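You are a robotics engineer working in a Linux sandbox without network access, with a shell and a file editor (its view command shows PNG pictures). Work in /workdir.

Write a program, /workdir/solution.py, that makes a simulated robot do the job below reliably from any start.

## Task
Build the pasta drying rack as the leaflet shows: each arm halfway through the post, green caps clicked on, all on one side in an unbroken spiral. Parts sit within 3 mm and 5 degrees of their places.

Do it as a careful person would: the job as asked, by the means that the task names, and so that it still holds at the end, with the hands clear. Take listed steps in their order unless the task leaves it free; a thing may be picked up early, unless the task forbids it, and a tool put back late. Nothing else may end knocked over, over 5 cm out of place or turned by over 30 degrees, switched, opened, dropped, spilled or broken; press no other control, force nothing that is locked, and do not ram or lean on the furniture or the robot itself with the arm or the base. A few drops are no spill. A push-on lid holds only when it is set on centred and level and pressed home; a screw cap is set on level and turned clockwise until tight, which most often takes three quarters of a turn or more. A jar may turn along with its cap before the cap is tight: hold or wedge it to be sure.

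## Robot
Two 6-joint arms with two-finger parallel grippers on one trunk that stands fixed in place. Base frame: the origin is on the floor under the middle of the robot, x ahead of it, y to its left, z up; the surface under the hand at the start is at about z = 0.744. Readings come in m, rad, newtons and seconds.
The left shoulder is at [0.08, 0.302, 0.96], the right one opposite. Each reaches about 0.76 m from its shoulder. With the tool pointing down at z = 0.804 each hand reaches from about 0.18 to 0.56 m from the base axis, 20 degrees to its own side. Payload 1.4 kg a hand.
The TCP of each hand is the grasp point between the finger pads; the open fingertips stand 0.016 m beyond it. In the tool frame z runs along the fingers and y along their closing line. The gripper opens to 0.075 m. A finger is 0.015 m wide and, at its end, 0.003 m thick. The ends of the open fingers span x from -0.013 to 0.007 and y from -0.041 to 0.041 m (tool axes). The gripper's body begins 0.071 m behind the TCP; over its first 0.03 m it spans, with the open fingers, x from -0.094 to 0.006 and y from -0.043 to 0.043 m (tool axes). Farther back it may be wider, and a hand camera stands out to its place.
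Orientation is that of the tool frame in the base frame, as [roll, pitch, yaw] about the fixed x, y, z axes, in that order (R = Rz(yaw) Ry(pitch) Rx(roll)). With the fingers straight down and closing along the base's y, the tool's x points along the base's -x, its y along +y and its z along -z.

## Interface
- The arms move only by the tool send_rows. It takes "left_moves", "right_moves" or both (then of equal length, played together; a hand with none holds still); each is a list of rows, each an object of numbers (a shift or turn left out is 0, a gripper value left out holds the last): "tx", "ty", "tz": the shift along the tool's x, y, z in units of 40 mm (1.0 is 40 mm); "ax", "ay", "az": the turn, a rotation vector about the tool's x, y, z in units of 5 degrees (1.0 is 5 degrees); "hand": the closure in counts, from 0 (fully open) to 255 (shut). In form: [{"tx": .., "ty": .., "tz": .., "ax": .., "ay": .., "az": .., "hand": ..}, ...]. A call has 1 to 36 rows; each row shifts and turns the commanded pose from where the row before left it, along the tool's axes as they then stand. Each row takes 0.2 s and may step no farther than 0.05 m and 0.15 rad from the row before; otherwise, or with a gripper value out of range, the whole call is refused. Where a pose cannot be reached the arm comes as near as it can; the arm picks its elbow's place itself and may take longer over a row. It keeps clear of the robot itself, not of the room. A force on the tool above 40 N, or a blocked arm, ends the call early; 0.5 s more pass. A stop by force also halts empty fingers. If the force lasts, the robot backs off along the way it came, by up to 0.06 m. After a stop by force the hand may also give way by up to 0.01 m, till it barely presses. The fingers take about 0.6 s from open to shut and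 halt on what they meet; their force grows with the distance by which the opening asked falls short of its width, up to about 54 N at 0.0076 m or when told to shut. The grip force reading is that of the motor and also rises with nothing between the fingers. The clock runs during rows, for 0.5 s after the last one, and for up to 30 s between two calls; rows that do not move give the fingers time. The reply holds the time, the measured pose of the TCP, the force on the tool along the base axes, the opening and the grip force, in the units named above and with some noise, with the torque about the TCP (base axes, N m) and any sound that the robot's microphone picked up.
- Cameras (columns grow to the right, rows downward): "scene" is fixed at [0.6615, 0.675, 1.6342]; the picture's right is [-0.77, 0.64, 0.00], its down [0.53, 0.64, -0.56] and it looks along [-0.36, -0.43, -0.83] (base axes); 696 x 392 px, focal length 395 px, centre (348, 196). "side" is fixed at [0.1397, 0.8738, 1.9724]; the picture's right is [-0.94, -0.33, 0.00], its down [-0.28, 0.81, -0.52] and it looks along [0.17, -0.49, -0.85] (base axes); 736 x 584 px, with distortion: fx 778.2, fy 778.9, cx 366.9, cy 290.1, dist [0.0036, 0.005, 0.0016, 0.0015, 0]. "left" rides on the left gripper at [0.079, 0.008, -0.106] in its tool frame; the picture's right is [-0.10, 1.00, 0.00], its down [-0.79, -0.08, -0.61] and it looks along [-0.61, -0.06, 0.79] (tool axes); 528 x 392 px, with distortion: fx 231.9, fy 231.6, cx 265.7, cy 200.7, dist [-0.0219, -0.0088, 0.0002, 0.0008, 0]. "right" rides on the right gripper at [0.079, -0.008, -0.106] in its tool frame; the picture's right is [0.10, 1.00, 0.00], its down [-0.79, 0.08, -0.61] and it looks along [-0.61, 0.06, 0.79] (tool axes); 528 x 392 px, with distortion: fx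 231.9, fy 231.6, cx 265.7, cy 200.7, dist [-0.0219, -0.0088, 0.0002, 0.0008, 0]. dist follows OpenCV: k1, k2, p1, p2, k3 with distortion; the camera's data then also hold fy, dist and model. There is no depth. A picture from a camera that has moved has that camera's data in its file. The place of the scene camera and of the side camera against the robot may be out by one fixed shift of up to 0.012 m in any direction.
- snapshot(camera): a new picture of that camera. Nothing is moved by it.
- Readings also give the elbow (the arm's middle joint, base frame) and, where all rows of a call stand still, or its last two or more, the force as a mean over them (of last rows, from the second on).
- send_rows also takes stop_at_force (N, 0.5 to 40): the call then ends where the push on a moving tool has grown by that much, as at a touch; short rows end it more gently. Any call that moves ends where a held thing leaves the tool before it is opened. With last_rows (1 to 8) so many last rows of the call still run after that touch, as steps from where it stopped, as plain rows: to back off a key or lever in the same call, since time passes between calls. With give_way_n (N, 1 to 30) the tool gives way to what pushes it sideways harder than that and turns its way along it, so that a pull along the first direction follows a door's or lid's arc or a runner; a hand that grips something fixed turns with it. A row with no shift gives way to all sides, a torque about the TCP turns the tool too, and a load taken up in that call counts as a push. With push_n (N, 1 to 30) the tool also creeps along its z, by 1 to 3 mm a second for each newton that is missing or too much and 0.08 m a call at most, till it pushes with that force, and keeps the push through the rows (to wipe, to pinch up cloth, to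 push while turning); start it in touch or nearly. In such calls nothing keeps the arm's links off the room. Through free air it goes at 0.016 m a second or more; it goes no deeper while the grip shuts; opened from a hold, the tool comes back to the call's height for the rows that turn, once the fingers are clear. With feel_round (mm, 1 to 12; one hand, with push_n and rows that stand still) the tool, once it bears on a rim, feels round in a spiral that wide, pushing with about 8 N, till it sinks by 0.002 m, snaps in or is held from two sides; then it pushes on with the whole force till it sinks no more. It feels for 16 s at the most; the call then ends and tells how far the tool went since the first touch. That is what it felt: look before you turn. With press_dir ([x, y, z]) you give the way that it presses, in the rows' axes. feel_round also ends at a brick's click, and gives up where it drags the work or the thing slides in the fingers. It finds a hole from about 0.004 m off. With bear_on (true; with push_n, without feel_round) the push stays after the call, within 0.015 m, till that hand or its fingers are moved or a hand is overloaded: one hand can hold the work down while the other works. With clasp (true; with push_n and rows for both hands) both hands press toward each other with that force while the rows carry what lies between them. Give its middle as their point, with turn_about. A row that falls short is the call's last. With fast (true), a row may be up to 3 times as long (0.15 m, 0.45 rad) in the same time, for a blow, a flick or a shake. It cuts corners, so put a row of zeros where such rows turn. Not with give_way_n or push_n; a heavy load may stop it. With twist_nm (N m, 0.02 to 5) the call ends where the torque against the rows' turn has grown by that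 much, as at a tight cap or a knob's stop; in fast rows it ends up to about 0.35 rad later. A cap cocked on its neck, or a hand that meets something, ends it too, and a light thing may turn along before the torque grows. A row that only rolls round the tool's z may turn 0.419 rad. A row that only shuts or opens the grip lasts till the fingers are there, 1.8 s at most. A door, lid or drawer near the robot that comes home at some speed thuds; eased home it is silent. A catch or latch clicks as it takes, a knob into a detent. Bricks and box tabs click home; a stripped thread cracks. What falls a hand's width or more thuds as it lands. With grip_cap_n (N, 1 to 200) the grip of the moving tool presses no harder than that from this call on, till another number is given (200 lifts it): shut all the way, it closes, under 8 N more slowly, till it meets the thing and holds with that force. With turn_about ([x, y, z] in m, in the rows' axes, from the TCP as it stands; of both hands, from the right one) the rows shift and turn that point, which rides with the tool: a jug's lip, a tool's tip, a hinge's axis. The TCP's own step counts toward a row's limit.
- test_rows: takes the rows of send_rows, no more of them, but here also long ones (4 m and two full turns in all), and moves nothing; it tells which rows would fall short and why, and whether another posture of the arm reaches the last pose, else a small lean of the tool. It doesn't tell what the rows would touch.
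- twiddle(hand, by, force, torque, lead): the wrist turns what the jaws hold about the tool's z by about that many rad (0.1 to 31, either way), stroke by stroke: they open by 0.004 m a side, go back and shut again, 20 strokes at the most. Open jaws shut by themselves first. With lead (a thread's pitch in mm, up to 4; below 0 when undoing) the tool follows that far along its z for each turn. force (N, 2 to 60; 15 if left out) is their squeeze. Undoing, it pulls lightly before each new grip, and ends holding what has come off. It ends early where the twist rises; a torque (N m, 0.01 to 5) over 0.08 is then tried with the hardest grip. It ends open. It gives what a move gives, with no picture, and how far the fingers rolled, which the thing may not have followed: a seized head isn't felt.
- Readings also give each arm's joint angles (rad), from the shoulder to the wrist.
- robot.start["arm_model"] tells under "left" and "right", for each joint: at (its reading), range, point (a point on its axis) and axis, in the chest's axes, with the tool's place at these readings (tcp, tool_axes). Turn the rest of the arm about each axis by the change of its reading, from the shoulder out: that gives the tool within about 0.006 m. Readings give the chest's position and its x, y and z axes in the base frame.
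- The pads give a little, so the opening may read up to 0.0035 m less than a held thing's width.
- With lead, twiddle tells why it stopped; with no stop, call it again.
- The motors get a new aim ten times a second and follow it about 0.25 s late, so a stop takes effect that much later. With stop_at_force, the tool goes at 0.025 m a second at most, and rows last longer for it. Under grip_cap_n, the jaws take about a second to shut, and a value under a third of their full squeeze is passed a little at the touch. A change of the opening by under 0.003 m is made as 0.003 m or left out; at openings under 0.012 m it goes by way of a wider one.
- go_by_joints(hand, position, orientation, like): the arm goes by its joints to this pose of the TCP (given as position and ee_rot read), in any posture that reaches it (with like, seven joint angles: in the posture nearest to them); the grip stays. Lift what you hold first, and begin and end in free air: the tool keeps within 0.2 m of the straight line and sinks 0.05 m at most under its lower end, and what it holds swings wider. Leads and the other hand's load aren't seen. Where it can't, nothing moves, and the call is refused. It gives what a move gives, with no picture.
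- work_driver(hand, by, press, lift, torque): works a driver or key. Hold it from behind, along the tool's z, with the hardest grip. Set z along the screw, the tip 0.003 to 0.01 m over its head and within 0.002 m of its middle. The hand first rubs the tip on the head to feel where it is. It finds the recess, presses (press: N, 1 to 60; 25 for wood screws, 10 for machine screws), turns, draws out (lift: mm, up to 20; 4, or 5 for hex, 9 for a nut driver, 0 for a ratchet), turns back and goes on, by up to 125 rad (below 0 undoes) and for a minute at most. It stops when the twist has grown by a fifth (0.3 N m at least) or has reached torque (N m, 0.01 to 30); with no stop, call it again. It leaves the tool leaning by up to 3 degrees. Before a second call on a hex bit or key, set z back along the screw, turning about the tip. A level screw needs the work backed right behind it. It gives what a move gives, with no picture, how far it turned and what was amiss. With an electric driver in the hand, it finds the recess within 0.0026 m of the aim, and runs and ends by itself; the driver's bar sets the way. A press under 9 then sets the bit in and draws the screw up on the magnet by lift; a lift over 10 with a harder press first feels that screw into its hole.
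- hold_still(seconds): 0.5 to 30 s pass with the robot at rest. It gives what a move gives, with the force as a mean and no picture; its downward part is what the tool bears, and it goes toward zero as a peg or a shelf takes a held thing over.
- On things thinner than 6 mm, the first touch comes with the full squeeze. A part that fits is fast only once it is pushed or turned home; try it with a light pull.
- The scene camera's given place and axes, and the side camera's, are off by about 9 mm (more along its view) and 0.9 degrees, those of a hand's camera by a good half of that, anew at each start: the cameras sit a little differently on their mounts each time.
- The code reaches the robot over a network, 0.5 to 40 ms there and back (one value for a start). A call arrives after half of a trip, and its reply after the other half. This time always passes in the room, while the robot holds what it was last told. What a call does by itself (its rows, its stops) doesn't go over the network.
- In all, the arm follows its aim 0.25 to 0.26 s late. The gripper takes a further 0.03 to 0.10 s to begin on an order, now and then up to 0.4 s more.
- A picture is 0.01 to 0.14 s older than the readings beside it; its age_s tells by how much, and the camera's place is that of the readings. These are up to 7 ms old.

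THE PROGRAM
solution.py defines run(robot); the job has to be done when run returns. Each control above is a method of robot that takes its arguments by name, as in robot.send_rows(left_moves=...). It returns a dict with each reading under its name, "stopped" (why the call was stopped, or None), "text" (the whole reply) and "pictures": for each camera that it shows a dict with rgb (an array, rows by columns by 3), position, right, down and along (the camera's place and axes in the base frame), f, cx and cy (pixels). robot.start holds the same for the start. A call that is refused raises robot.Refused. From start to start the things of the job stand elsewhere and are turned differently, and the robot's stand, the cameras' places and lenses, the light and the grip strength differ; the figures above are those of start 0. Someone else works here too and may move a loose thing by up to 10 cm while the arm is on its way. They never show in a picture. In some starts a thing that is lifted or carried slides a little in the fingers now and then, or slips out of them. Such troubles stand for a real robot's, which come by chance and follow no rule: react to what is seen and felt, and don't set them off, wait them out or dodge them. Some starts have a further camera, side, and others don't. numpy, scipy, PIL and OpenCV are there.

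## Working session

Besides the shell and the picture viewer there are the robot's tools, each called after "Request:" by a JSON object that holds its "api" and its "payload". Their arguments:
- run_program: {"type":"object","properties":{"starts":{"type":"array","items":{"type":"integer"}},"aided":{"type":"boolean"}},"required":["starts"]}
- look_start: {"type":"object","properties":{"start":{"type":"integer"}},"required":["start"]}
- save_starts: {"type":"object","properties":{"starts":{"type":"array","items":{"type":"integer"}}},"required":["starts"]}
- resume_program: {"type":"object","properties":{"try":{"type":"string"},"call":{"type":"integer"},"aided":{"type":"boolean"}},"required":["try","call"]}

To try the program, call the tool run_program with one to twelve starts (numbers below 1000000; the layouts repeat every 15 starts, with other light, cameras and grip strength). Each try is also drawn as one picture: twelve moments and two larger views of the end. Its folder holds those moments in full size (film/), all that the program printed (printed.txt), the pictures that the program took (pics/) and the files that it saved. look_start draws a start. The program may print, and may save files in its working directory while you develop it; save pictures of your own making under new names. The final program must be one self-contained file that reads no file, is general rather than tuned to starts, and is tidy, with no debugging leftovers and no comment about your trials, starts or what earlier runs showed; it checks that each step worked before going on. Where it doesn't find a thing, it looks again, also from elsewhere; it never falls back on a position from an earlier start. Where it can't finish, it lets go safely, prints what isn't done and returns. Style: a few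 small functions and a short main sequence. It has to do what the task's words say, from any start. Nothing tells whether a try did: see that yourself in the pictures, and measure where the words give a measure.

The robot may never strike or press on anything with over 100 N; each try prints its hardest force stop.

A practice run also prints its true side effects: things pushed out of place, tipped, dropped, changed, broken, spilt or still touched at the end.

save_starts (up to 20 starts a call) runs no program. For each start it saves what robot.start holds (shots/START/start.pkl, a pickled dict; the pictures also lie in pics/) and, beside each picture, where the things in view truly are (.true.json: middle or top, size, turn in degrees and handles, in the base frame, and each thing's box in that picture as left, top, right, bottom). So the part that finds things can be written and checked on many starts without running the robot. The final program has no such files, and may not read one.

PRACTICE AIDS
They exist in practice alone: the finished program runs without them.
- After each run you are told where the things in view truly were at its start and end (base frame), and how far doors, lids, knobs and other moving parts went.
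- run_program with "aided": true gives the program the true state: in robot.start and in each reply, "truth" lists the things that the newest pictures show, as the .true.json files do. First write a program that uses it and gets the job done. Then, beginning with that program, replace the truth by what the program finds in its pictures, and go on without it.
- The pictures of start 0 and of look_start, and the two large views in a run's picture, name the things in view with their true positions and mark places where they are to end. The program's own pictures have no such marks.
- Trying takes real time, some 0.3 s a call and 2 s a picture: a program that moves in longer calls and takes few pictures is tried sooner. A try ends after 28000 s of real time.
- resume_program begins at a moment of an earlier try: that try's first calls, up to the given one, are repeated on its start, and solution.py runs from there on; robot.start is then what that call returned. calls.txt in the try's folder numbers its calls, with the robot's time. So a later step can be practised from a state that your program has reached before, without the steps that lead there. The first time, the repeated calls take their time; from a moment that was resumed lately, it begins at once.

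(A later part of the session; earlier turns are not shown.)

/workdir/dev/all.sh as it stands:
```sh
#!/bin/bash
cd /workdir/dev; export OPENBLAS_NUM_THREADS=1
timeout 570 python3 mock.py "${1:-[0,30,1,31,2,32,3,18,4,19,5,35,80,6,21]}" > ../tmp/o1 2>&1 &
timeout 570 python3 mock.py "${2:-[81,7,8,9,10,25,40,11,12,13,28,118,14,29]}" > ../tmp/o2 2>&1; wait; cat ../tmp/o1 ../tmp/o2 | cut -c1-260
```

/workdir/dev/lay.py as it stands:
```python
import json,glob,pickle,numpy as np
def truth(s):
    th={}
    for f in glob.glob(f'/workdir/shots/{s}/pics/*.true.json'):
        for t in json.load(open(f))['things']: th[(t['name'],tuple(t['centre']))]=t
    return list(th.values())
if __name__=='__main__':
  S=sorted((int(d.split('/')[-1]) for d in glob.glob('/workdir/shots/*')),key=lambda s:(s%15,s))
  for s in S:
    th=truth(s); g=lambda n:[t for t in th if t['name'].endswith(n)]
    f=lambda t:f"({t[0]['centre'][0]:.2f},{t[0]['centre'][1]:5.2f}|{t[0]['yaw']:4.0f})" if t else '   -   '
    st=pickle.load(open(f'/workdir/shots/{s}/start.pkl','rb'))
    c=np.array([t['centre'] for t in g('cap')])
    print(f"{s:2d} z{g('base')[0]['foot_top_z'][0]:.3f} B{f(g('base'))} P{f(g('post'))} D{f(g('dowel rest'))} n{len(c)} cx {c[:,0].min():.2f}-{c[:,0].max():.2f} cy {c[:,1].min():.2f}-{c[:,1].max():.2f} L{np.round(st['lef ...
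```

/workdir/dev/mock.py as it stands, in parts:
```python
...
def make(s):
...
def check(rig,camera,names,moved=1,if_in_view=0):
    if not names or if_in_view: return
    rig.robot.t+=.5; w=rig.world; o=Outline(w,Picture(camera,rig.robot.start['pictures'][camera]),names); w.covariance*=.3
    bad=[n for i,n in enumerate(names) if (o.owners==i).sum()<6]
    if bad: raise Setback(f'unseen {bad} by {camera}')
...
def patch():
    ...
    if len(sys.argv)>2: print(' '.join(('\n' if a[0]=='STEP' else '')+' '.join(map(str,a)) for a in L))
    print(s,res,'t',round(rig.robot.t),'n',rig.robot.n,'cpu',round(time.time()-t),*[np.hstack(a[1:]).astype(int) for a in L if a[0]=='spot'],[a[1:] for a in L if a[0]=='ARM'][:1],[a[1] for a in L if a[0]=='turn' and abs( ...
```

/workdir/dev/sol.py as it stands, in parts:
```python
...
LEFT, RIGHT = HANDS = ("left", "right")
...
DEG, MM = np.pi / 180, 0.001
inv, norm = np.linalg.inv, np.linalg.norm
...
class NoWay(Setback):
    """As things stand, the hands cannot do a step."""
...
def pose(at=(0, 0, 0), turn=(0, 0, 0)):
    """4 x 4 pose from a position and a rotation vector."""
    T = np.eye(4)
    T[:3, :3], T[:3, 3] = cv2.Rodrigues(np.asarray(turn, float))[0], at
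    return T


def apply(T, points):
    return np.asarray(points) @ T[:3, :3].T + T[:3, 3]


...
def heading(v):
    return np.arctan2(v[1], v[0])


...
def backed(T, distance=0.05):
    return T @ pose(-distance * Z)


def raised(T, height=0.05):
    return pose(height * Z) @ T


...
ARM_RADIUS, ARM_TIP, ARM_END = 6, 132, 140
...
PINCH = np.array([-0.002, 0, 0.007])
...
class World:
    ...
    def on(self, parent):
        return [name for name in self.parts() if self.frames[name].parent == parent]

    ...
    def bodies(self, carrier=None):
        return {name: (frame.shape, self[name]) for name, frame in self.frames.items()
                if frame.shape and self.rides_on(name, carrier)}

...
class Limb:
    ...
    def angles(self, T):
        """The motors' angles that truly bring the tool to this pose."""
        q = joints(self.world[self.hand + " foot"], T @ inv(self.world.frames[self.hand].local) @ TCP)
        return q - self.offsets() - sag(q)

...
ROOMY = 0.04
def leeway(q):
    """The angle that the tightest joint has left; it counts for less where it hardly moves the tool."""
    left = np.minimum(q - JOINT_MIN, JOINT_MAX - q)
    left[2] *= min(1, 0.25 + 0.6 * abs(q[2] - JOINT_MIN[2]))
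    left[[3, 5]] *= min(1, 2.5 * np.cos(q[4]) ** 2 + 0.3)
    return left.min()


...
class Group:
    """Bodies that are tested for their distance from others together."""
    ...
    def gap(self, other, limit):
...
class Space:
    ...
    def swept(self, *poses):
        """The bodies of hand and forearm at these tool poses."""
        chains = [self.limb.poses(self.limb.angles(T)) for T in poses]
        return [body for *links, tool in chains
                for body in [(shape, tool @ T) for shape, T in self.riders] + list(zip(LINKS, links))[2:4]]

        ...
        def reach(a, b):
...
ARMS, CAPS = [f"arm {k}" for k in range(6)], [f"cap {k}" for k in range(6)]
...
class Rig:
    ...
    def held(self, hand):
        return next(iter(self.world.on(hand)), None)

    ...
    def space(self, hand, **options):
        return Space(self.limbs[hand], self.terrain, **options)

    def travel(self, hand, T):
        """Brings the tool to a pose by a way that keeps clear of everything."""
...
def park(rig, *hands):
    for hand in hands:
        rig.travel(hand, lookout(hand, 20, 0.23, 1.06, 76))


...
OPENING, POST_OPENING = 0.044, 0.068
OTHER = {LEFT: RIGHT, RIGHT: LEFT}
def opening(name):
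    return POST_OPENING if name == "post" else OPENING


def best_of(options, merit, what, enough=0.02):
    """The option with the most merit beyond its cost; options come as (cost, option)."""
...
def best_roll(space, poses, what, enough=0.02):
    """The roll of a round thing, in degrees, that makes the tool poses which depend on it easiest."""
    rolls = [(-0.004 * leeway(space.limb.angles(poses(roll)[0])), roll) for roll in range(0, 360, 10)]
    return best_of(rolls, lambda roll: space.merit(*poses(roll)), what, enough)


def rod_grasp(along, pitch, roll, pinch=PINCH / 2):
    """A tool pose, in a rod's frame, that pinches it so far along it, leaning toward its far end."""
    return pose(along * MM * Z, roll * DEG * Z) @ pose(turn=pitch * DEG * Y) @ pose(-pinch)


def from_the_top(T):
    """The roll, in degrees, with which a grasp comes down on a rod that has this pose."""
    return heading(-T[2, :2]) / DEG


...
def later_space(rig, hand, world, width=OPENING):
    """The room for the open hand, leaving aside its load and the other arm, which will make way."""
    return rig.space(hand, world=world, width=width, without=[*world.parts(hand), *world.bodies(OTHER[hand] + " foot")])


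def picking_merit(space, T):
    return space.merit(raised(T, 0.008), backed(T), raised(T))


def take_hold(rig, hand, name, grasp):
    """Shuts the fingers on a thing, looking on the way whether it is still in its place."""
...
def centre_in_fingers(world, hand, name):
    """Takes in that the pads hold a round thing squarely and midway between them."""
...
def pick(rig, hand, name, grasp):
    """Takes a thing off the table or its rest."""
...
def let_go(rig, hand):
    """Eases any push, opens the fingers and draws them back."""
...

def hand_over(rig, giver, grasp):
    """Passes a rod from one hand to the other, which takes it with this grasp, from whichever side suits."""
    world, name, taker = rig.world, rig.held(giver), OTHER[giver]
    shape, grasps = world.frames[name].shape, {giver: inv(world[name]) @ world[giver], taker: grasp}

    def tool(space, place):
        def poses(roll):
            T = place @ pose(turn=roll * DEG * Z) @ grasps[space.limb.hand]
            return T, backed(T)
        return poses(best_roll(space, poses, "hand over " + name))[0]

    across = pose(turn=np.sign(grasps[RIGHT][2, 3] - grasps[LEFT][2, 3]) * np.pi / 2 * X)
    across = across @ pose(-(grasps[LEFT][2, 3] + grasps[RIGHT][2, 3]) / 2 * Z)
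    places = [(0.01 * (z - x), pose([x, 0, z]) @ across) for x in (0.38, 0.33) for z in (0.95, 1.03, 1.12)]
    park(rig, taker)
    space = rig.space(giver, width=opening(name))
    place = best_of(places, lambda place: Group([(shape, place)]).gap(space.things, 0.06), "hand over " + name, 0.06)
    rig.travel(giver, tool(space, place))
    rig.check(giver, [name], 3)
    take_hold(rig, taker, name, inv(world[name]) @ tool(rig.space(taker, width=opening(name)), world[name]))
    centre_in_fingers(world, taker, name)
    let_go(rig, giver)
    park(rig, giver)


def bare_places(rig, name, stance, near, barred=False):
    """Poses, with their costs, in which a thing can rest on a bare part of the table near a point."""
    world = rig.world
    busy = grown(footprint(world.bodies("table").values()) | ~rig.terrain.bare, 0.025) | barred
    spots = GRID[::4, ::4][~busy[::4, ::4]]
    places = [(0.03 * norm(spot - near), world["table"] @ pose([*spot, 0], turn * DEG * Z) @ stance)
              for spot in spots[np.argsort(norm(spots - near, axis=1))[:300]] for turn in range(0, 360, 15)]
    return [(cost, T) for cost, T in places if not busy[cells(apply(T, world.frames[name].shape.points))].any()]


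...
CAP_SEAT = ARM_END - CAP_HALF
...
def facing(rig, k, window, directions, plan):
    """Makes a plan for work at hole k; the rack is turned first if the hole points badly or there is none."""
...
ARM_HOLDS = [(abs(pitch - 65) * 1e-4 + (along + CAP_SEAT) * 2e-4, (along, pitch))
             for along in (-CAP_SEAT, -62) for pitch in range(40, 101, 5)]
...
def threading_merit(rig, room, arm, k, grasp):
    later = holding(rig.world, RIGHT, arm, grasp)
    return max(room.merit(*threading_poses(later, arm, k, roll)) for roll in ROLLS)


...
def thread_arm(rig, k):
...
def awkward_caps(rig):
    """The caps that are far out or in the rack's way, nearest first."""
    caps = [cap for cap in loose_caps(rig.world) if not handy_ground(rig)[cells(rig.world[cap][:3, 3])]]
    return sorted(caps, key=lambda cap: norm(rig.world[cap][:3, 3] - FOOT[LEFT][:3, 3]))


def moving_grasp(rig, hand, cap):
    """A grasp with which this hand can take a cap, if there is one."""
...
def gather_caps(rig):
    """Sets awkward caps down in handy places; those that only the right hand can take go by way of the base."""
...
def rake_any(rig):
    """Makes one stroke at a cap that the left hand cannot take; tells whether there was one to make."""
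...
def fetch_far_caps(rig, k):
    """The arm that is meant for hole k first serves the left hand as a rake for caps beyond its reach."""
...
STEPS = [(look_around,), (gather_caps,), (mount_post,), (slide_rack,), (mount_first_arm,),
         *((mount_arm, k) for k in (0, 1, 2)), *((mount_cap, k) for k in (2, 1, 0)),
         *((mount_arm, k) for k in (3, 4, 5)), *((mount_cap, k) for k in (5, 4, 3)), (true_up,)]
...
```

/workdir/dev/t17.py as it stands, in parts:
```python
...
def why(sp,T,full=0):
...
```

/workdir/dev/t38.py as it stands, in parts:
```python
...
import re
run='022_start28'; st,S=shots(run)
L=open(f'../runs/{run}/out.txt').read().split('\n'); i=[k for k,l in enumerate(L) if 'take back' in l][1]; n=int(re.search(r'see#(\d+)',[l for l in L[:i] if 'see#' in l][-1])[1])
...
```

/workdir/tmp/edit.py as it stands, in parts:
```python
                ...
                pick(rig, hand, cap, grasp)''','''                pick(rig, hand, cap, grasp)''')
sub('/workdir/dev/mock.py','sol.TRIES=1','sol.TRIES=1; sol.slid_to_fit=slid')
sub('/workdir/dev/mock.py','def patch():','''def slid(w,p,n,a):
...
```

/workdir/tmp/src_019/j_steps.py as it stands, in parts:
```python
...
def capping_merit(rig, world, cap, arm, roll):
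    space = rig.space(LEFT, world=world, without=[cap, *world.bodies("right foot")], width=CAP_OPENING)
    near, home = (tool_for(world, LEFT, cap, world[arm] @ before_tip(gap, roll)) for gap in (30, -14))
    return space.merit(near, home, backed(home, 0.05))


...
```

```bash
cd /workdir/dev; cat > t39.py <<'E'
from t27 import *
patch(); rig=make('022_start28'); sol.fit=lambda *a,**k:0
try:
    for step,*a in sol.STEPS[:6]: step(rig,*a)
except Setback as e: print(e)
w=rig.world; sp=later_space(rig,RIGHT,w); print(rig.threaded)
for a in ARMS:
    if a not in rig.threaded.values():
        print(a,apply(w[a],-.129*Z)[:2],round(heading(w[a][:3,2])/DEG))
        for al in (-129,-62,40,120): print('  ',al,[why(sp,raised(w[a]@rod_grasp(al,p,from_the_top(w[a])),.008))+'/'+why(sp,backed(w[a]@rod_grasp(al,p,from_the_top(w[a])))) for p in(55,70,85,100,115)])
for al in (-129,-62): print([round(threading_merit(rig,sp,'arm 5',1,rod_grasp(al,p,0))/MM) for p in (55,70,85,100,115)])
E
python3 t39.py
```

```text
{0: 'arm 0'}
arm 1 [ 0.204 -0.097] -29
   -129 ['r-71/r-38', 'r-38/r-32', 'r-32/r-7', 'r-7/r7', 't8/r22']
   -62 ['r-57/r-38', 'r-30/r-14', 'r-8/r17', 't9/t30', 't6/t26']
   40 ['t11/r7', 't11/t23', 't12/t30', 't12/t29', 't10/t25']
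   120 ['t12/t19', 't13/t24', 't13/t29', 't13/t31', 'g-31/g-31']
arm 2 [ 0.182 -0.136] -29
   -129 ['r-71/r-50', 'r-39/r-37', 'r-32/r-23', 'r-20/r-5', 'r-13/r5']
   -62 ['r-66/r-38', 'r-38/r-25', 'r-8/r7', 'r8/t29', 't6/t26']
   40 ['r10/r-15', 't11/r14', 't12/t30', 't12/t29', 't10/t25']
   120 ['t12/t19', 't13/t24', 't13/t29', 't13/t31', 'g8/g13']
arm 3 [ 0.159 -0.176] -30
   -129 ['r-71/J5', 'r-55/r-49', 'r-45/r-41', 'r-36/r-27', 'r-36/r-17']
   -62 ['r-71/r-38', 'r-38/r-32', 'r-24/r-4', 'r4/r16', 't6/t26']
   40 ['r-12/r-31', 'r-0/r2', 't12/t30', 't12/t29', 't10/t25']
   120 ['t12/t19', 't12/t24', 't13/t29', 't13/t31', 't12/t29']
arm 4 [ 0.137 -0.214] -29
   -129 ['J5/J5', 'r-69/r-66', 'r-63/r-57', 'r-57/r-49', 'r-58/r-39']
   -62 ['r-71/r-41', 'r-38/r-32', 'r-32/r-12', 'r-10/s-4', 's-1/s11']
   40 ['r-34/r-37', 'r-22/r-2', 'r3/s19', 't12/t29', 't10/t25']
   120 ['t12/r9', 't12/t24', 't13/t29', 't13/t31', 't12/t29']
arm 5 [ 0.115 -0.254] -29
   -129 ['J5/J5', 'J2/r-72', 'J2/r-68', 'r-79/r-67', 'r-80/r-61']
   -62 ['J2/r-54', 'J2/r-41', 'g-41/r-30', 'g-55/s-33', 'g-62/r-3']
   40 ['r-56/r-38', 'r-29/s-20', 'r-8/s4', 't12/t29', 't10/t25']
   120 ['t13/r-12', 't13/r14', 't14/t29', 't14/t31', 't13/t29']
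[-42, -44, -43, -28, -7]
[-74, -48, -2, -4, -8]
```

```bash
cd /workdir && dev/e <<'E'
cut('k','def plan_arm','def thread_arm','''def threading_grasp(rig, arm, k):
    merit = functools.partial(threading_merit, rig, later_space(rig, RIGHT, rig.world), arm, k)
    return best_of([(cost / 2, rod_grasp(*hold, 0)) for cost, hold in ARM_HOLDS], merit, "thread " + arm)


def plan_arm(rig, k):
    """The hand, the loose arm and the grasp that suit hole k best; if need be, the grasp is changed later."""
    world, spaces = rig.world, {hand: later_space(rig, hand, rig.world) for hand in HANDS}
    loose = sorted(set(ARMS) - set(rig.threaded.values()),
                   key=lambda arm: (arm in world.on("arm rest"), norm(world[arm][:2, 3] - rig.spot)))
    later_merit = functools.cache(lambda *hold: threading_merit(rig, spaces[RIGHT], loose[0], k, rod_grasp(*hold, 0)))

    def grasp(arm, along, pitch):
        low = apply(inv(world["table"]) @ world[arm], along * MM * Z)[2] < 0.014
        return rod_grasp(along, pitch, from_the_top(world[arm]), PINCH * (1.4 if low else 0.5))

    def merit_now(option):
        return 2 * picking_merit(spaces[option[0]], world[option[1]] @ grasp(*option[1:]))

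    options = [(cost + 0.001 * i, (RIGHT, arm, *hold)) for i, arm in enumerate(loose) for cost, hold in ARM_HOLDS]
    try:
        option = best_of(options, lambda option: min(merit_now(option), later_merit(*option[2:])), "take an arm", 0.016)
    except NoWay:
        threading_grasp(rig, loose[0], k)
        options = [(0.002 * (i + j) + abs(pitch - 80) * 1e-4, (hand, arm, along, pitch)) for i, arm in enumerate(loose)
                   for j, (hand, along) in enumerate(MAKESHIFT_HOLDS) for pitch in range(40, 141, 10)]
        option = best_of(options, merit_now, "take an arm", 0.016)
    return option[0], option[1], grasp(*option[1:])


def regrip_arm(rig, arm, k):
    """Passes an arm from hand to hand until the right one holds it as hole k needs."""
    world = rig.world
    for _ in range(4):
        hand = world.frames[arm].parent
        grasp = inv(world[arm]) @ world[hand]
        if hand == RIGHT and threading_merit(rig, later_space(rig, RIGHT, world), arm, k, grasp) > 0.003 > grasp[2, 3]:
            return
        if hand == LEFT and grasp[2, 3] > -0.03:
            hand_over(rig, hand, threading_grasp(rig, arm, k))
        else:
            hand_over(rig, hand, BY_THE_TIP if grasp[2, 3] < 0.05 else BY_THE_MIDDLE)
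    raise NoWay(f"no way to hold {arm} for threading")


''')
sub('k','''for pitch in range(40, 101, 5)]
''','''for pitch in range(40, 101, 5)]
MAKESHIFT_HOLDS = (LEFT, 120), (RIGHT, -CAP_SEAT), (RIGHT, -62), (LEFT, 0), (RIGHT, 0), (RIGHT, 120), (LEFT, -CAP_SEAT)
BY_THE_TIP, BY_THE_MIDDLE = (pose(turn=np.pi * X) @ rod_grasp(*hold, 0) for hold in ((-120, 55), (5, 85)))
''')
sub('l','RAKE_GRASP = pose(turn=np.pi * X) @ rod_grasp(12 - ARM_TIP, 55, 0)\n','')
cut('l','def fetch_far_caps',None,'''def fetch_far_caps(rig, arm, k):
    """The arm that is meant for hole k first serves the left hand as a rake for caps beyond its reach."""
    gather_caps(rig)
    for _ in range(3):
        if any(moving_grasp(rig, LEFT, cap) is None for cap in awkward_caps(rig)):
            hand_over(rig, RIGHT, BY_THE_TIP)
            strokes = next(count for count in itertools.count() if count == 12 or not rake_any(rig))
            regrip_arm(rig, arm, k)
            gather_caps(rig)
            if not strokes:
                return
''')
cut('m','        if rig.held(RIGHT) not in ARMS','        thread_arm(rig, k)','''        if not set(map(rig.held, HANDS)) & set(ARMS):
            least = 60 if k + 1 in rig.threaded else 33
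            window, directions = (least, 115), (max(least + 14, 47 + 30 * (k % 3)), 70, 90)
            pick(rig, *facing(rig, k, window, directions, lambda: plan_arm(rig, k)))
        arm, = set(map(rig.held, HANDS)) & set(ARMS)
        regrip_arm(rig, arm, k)
        fetch_far_caps(rig, arm, k)
''')
E
cd dev; ./all.sh "['022_start28',118,0]" "[43,'022_start81',14]"; cut -c 330- ../tmp/o1
```

```text
022_start28 step 11 no way to hand over arm 3 @mount_arm>regrip_arm>hand_over>tool>best_roll t 783 n 353 cpu 50 [470  40  21 206] [(0, 113)] [-66, 40, -130, -83] ('rake', -65, 100, array([764., 171.]), array([-55.,  25.])) ('rake', -70, 100, array([765.,  99.]
118 OK t 824 n 404 cpu 44 [455 -19  15 232] [(0, 69)] [-22, 40, -130, -83, 40] over 0 moved 1 low []
0 OK t 856 n 421 cpu 52 [440 125  13 240] [(0, 88)] [-41, 40, 8, -122, -47, -9, -9, 40] over 0 moved 1 low [('take an arm', 6), ('thread arm 5', 6)]
flipped 43 step 7 no way to hand over arm 2 @mount_arm>regrip_arm>hand_over>tool>best_roll t 432 n 190 cpu 33 [470  40  20 214] [(0, 114)] [-67] ('rake', -65, 100, array([760., 174.]), array([-55.,  25.])) ('rake', -70, 100, array([760., 103.]), array([-39.,  
022_start81 OK t 913 n 444 cpu 45 [515  30  37 135] [(0, 113)] [-66, 40, -130, -83, 40] over 2 moved 3 low []
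14 OK t 857 n 413 cpu 46 [520  10  21 227] [(0, 101)] [-54, 40, -130, -84, 40] over 0 moved 2 low []
([-41.,  44.])) ('rake', -70, 120, array([710., 197.]), array([-40.,   6.])) over 7 moved 3 low []
```

```bash
cd /workdir/dev; cat > t39.py <<'E'
from t27 import *
patch(); rig=make('022_start28'); sol.fit=lambda *a,**k:0
for step,*a in sol.STEPS[:4]: step(rig,*a)
park(rig,*HANDS); w=rig.world; F=pose(turn=np.pi*X)
def test(gl,gr):
    g={LEFT:gl,RIGHT:gr}
    across = pose(turn=np.sign(gr[2, 3] - gl[2, 3]) * np.pi / 2 * X) @ pose(-(gl[2, 3] + gr[2, 3]) / 2 * Z)
    place=pose([.38,0,1.12])@across; sp=later_space(rig,RIGHT,w); out=[]
    for r in range(0,360,20):
        T=place@pose(turn=r*DEG*Z)@gr; m=sp.merit(T,backed(T))
        if m<.003: continue
        s2=rig.space(LEFT,width=OPENING,without=list(w.bodies('right foot')),reserved=sp.swept(T))
        out.append((round(m/MM),round(max(s2.merit(place@pose(turn=q*DEG*Z)@gl,backed(place@pose(turn=q*DEG*Z)@gl)) for q in range(0,360,20))/MM)))
    return max(out,key=min,default=None),sum(min(o)>3 for o in out),len(out)
for al in (-30,0,30):
  for p in (60,80,100,110,120): print('R',al,p,'L tip',test(BY_THE_TIP,rod_grasp(al,p,0)),test(F@rod_grasp(-120,35,0),rod_grasp(al,p,0)))
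for p in (50,70,90,110,130): print('R tip',p,[test(F@rod_grasp(a,q,0),rod_grasp(120,p,0)) for a,q in((5,85),(5,105),(30,85))])
for a,q in((5,85),(5,105),(30,85)): print('R head',test(F@rod_grasp(a,q,0),rod_grasp(-129,65,0)))
E
python3 t39.py
```

```text
R -30 60 L tip ((40, 40), 5, 5) ((40, 40), 5, 5)
R -30 80 L tip ((40, 20), 3, 4) ((40, 40), 4, 4)
R -30 100 L tip ((18, 2), 0, 3) ((18, 21), 3, 3)
R -30 110 L tip ((3, -16), 0, 1) ((4, 5), 1, 1)
R -30 120 L tip (None, 0, 0) (None, 0, 0)
R 0 60 L tip ((40, 28), 5, 5) ((40, 40), 5, 5)
R 0 80 L tip ((40, 0), 0, 3) ((40, 28), 3, 3)
R 0 100 L tip ((16, -15), 0, 2) ((16, 4), 1, 2)
R 0 110 L tip (None, 0, 0) (None, 0, 0)
R 0 120 L tip (None, 0, 0) (None, 0, 0)
R 30 60 L tip ((40, 25), 4, 5) ((40, 35), 5, 5)
R 30 80 L tip ((40, -11), 0, 3) ((40, 20), 3, 3)
R 30 100 L tip ((14, -25), 0, 2) ((14, -9), 0, 2)
R 30 110 L tip (None, 0, 0) (None, 0, 0)
R 30 120 L tip (None, 0, 0) (None, 0, 0)
R tip 50 [(None, 0, 0), (None, 0, 0), (None, 0, 0)]
R tip 70 [(None, 0, 0), (None, 0, 0), (None, 0, 0)]
R tip 90 [((40, -24), 0, 1), ((40, 13), 1, 1), ((40, -22), 0, 1)]
R tip 110 [((10, 16), 1, 4), ((20, 35), 4, 4), ((14, 18), 3, 5)]
R tip 130 [((29, 26), 4, 6), ((40, 35), 6, 6), ((33, 40), 6, 6)]
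R head ((40, -12), 0, 4)
R head ((40, -24), 0, 4)
R head ((40, -19), 0, 4)
```

```bash
cd /workdir && dev/e <<'E'
cut('i','def hand_over','def bare_places','''def meetings(rig, grasps):
    """Tool poses for both hands, with their costs, in which they have these grasps of one rod in front of the chest."""
    def tools(hand, place):
        poses = [place @ pose(turn=roll * DEG * Z) @ grasps[hand] for roll in range(0, 360, 15)]
        return [(-0.006 * slack, T) for T in poses if (slack := leeway(rig.limbs[hand].angles(T))) > 0.1]

    middle = pose(-(grasps[LEFT][2, 3] + grasps[RIGHT][2, 3]) / 2 * Z)
    for x, z, slope in itertools.product((0.38, 0.33), (0.97, 1.05, 1.13), (0, -35, 35, -70, 70)):
        place = pose([x, 0, z], (slope + 90 * np.sign(grasps[RIGHT][2, 3] - grasps[LEFT][2, 3])) * DEG * X) @ middle
        for (left_cost, left), (right_cost, right) in itertools.product(tools(LEFT, place), tools(RIGHT, place)):
            yield 0.01 * (z - x) + 5e-5 * abs(slope) + left_cost + right_cost, {LEFT: left, RIGHT: right}


def hand_over(rig, giver, *grasps):
    """Passes a rod from one hand to the other, which takes it with one of these grasps, from whichever side suits."""
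    world, name, taker = rig.world, rig.held(giver), OTHER[giver]
    held, spaces = inv(world[name]) @ world[giver], {hand: later_space(rig, hand, world, opening(name)) for hand in HANDS}
    spaces[taker] = rig.space(taker, width=opening(name), without=world.bodies(giver + " foot"))

    def merit(option):
        poses = {hand: (T, backed(T)) for hand, T in option[1].items()}
        left, right = (Group(spaces[hand].swept(*poses[hand])) for hand in HANDS)
        apart = left.gap(right, ROOMY) - 0.015
        return apart > 0 and min(apart, loaded.merit(poses[giver][0]) / 2, *(spaces[hand].merit(*poses[hand]) for hand in HANDS))

    def taking(roll):
        T = world[name] @ pose(turn=roll * DEG * Z) @ grasp
        return T, backed(T)

    park(rig, taker)
    loaded = rig.space(giver)
    options = [(cost, (grasp, tools)) for grasp in grasps for cost, tools in meetings(rig, {giver: held, taker: grasp})]
    grasp, tools = best_of(options, merit, "hand over " + name, 0.018)
    rig.travel(giver, tools[giver])
    rig.check(giver, [name], 3)
    roll = best_roll(rig.space(taker, width=opening(name)), taking, "take over " + name)
    take_hold(rig, taker, name, pose(turn=roll * DEG * Z) @ grasp)
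    centre_in_fingers(world, taker, name)
    let_go(rig, giver)
    park(rig, giver)


''')
sub('i','''    held, spaces = inv(world[name]) @ world[giver], {hand: later_space(rig, hand, world, opening(name)) for hand in HANDS}
    spaces[taker] = rig.space(taker, width=opening(name), without=world.bodies(giver + " foot"))
''','''    held, spaces = inv(world[name]) @ world[giver], {hand: later_space(rig, hand, world, opening(name)) for hand in HANDS}
''')
sub('k','''BY_THE_TIP, BY_THE_MIDDLE = (pose(turn=np.pi * X) @ rod_grasp(*hold, 0) for hold in ((-120, 55), (5, 85)))
''','''BY_THE_TIP = pose(turn=np.pi * X) @ rod_grasp(-120, 55, 0), rod_grasp(120, 120, 0)
BY_THE_MIDDLE = pose(turn=np.pi * X) @ rod_grasp(0, 80, 0), rod_grasp(0, 90, 0)
''')
sub('k','hand_over(rig, hand, BY_THE_TIP if grasp[2, 3] < 0.05 else BY_THE_MIDDLE)','hand_over(rig, hand, *(BY_THE_TIP if grasp[2, 3] < 0.05 else BY_THE_MIDDLE))')
sub('l','hand_over(rig, RIGHT, BY_THE_TIP)','hand_over(rig, RIGHT, BY_THE_TIP[0])')
sub('/workdir/dev/mock.py',"sum('hand over' in str(a) for a in L)//3","[a[2][0] for a in L if 'take over' in str(a)]")
sub('/workdir/dev/mock.py',"*[a for a in L if a[0]=='rake']","'rake',sum(a[0]=='rake' for a in L)")
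E
cd dev; ./all.sh "['022_start28',12,5]" "[43,'022_start81',27]"
```

```text
022_start28 OK t 1195 n 554 cpu 92 [470  40  21 206] [(0, 113)] [-66, 40, -130, -83, 40] rake 4 over [15, 16, 12, 16, 12, 16, 12, 16, 12, 14, 12, 16, 12] moved 3 low []
12 OK t 899 n 434 cpu 44 [490 -29  12 149] [(0, 83)] [-36, 40, -130, -74, 40] rake 0 over [15] moved 3 low []
5 OK t 924 n 439 cpu 48 [520  10  44 256] [(0, 120)] [-73, 40, -130, -84, 40] rake 1 over [16, 12] moved 2 low []
flipped 43 OK t 1192 n 555 cpu 95 [470  40  20 214] [(0, 114)] [-67, 40, -130, -83, 40] rake 4 over [15, 16, 12, 16, 12, 16, 12, 16, 12, 14, 12, 16, 12] moved 3 low []
022_start81 OK t 914 n 444 cpu 51 [515  30  37 135] [(0, 113)] [-66, 40, -130, -83, 40] rake 0 over [15, 15] moved 3 low []
27 step 4 no way to take an arm @mount_first_arm>mount_arm>facing>plan_arm t 130 n 73 cpu 21 [485 -34  12 145] [(0, 83)] [] rake 0 over [15] moved 3 low []
```

```bash
cd /workdir/dev; python3 t27.py "[27]" 5 2>&1 | tail -3; python3 -c "
import cv2; im=cv2.imread('../tmp/a.png'); cv2.imwrite('../tmp/a.png',im[::2,::2])"
```

```text
27 no way to take an arm 462
[]
{('J', 5): (462, 0)}
```

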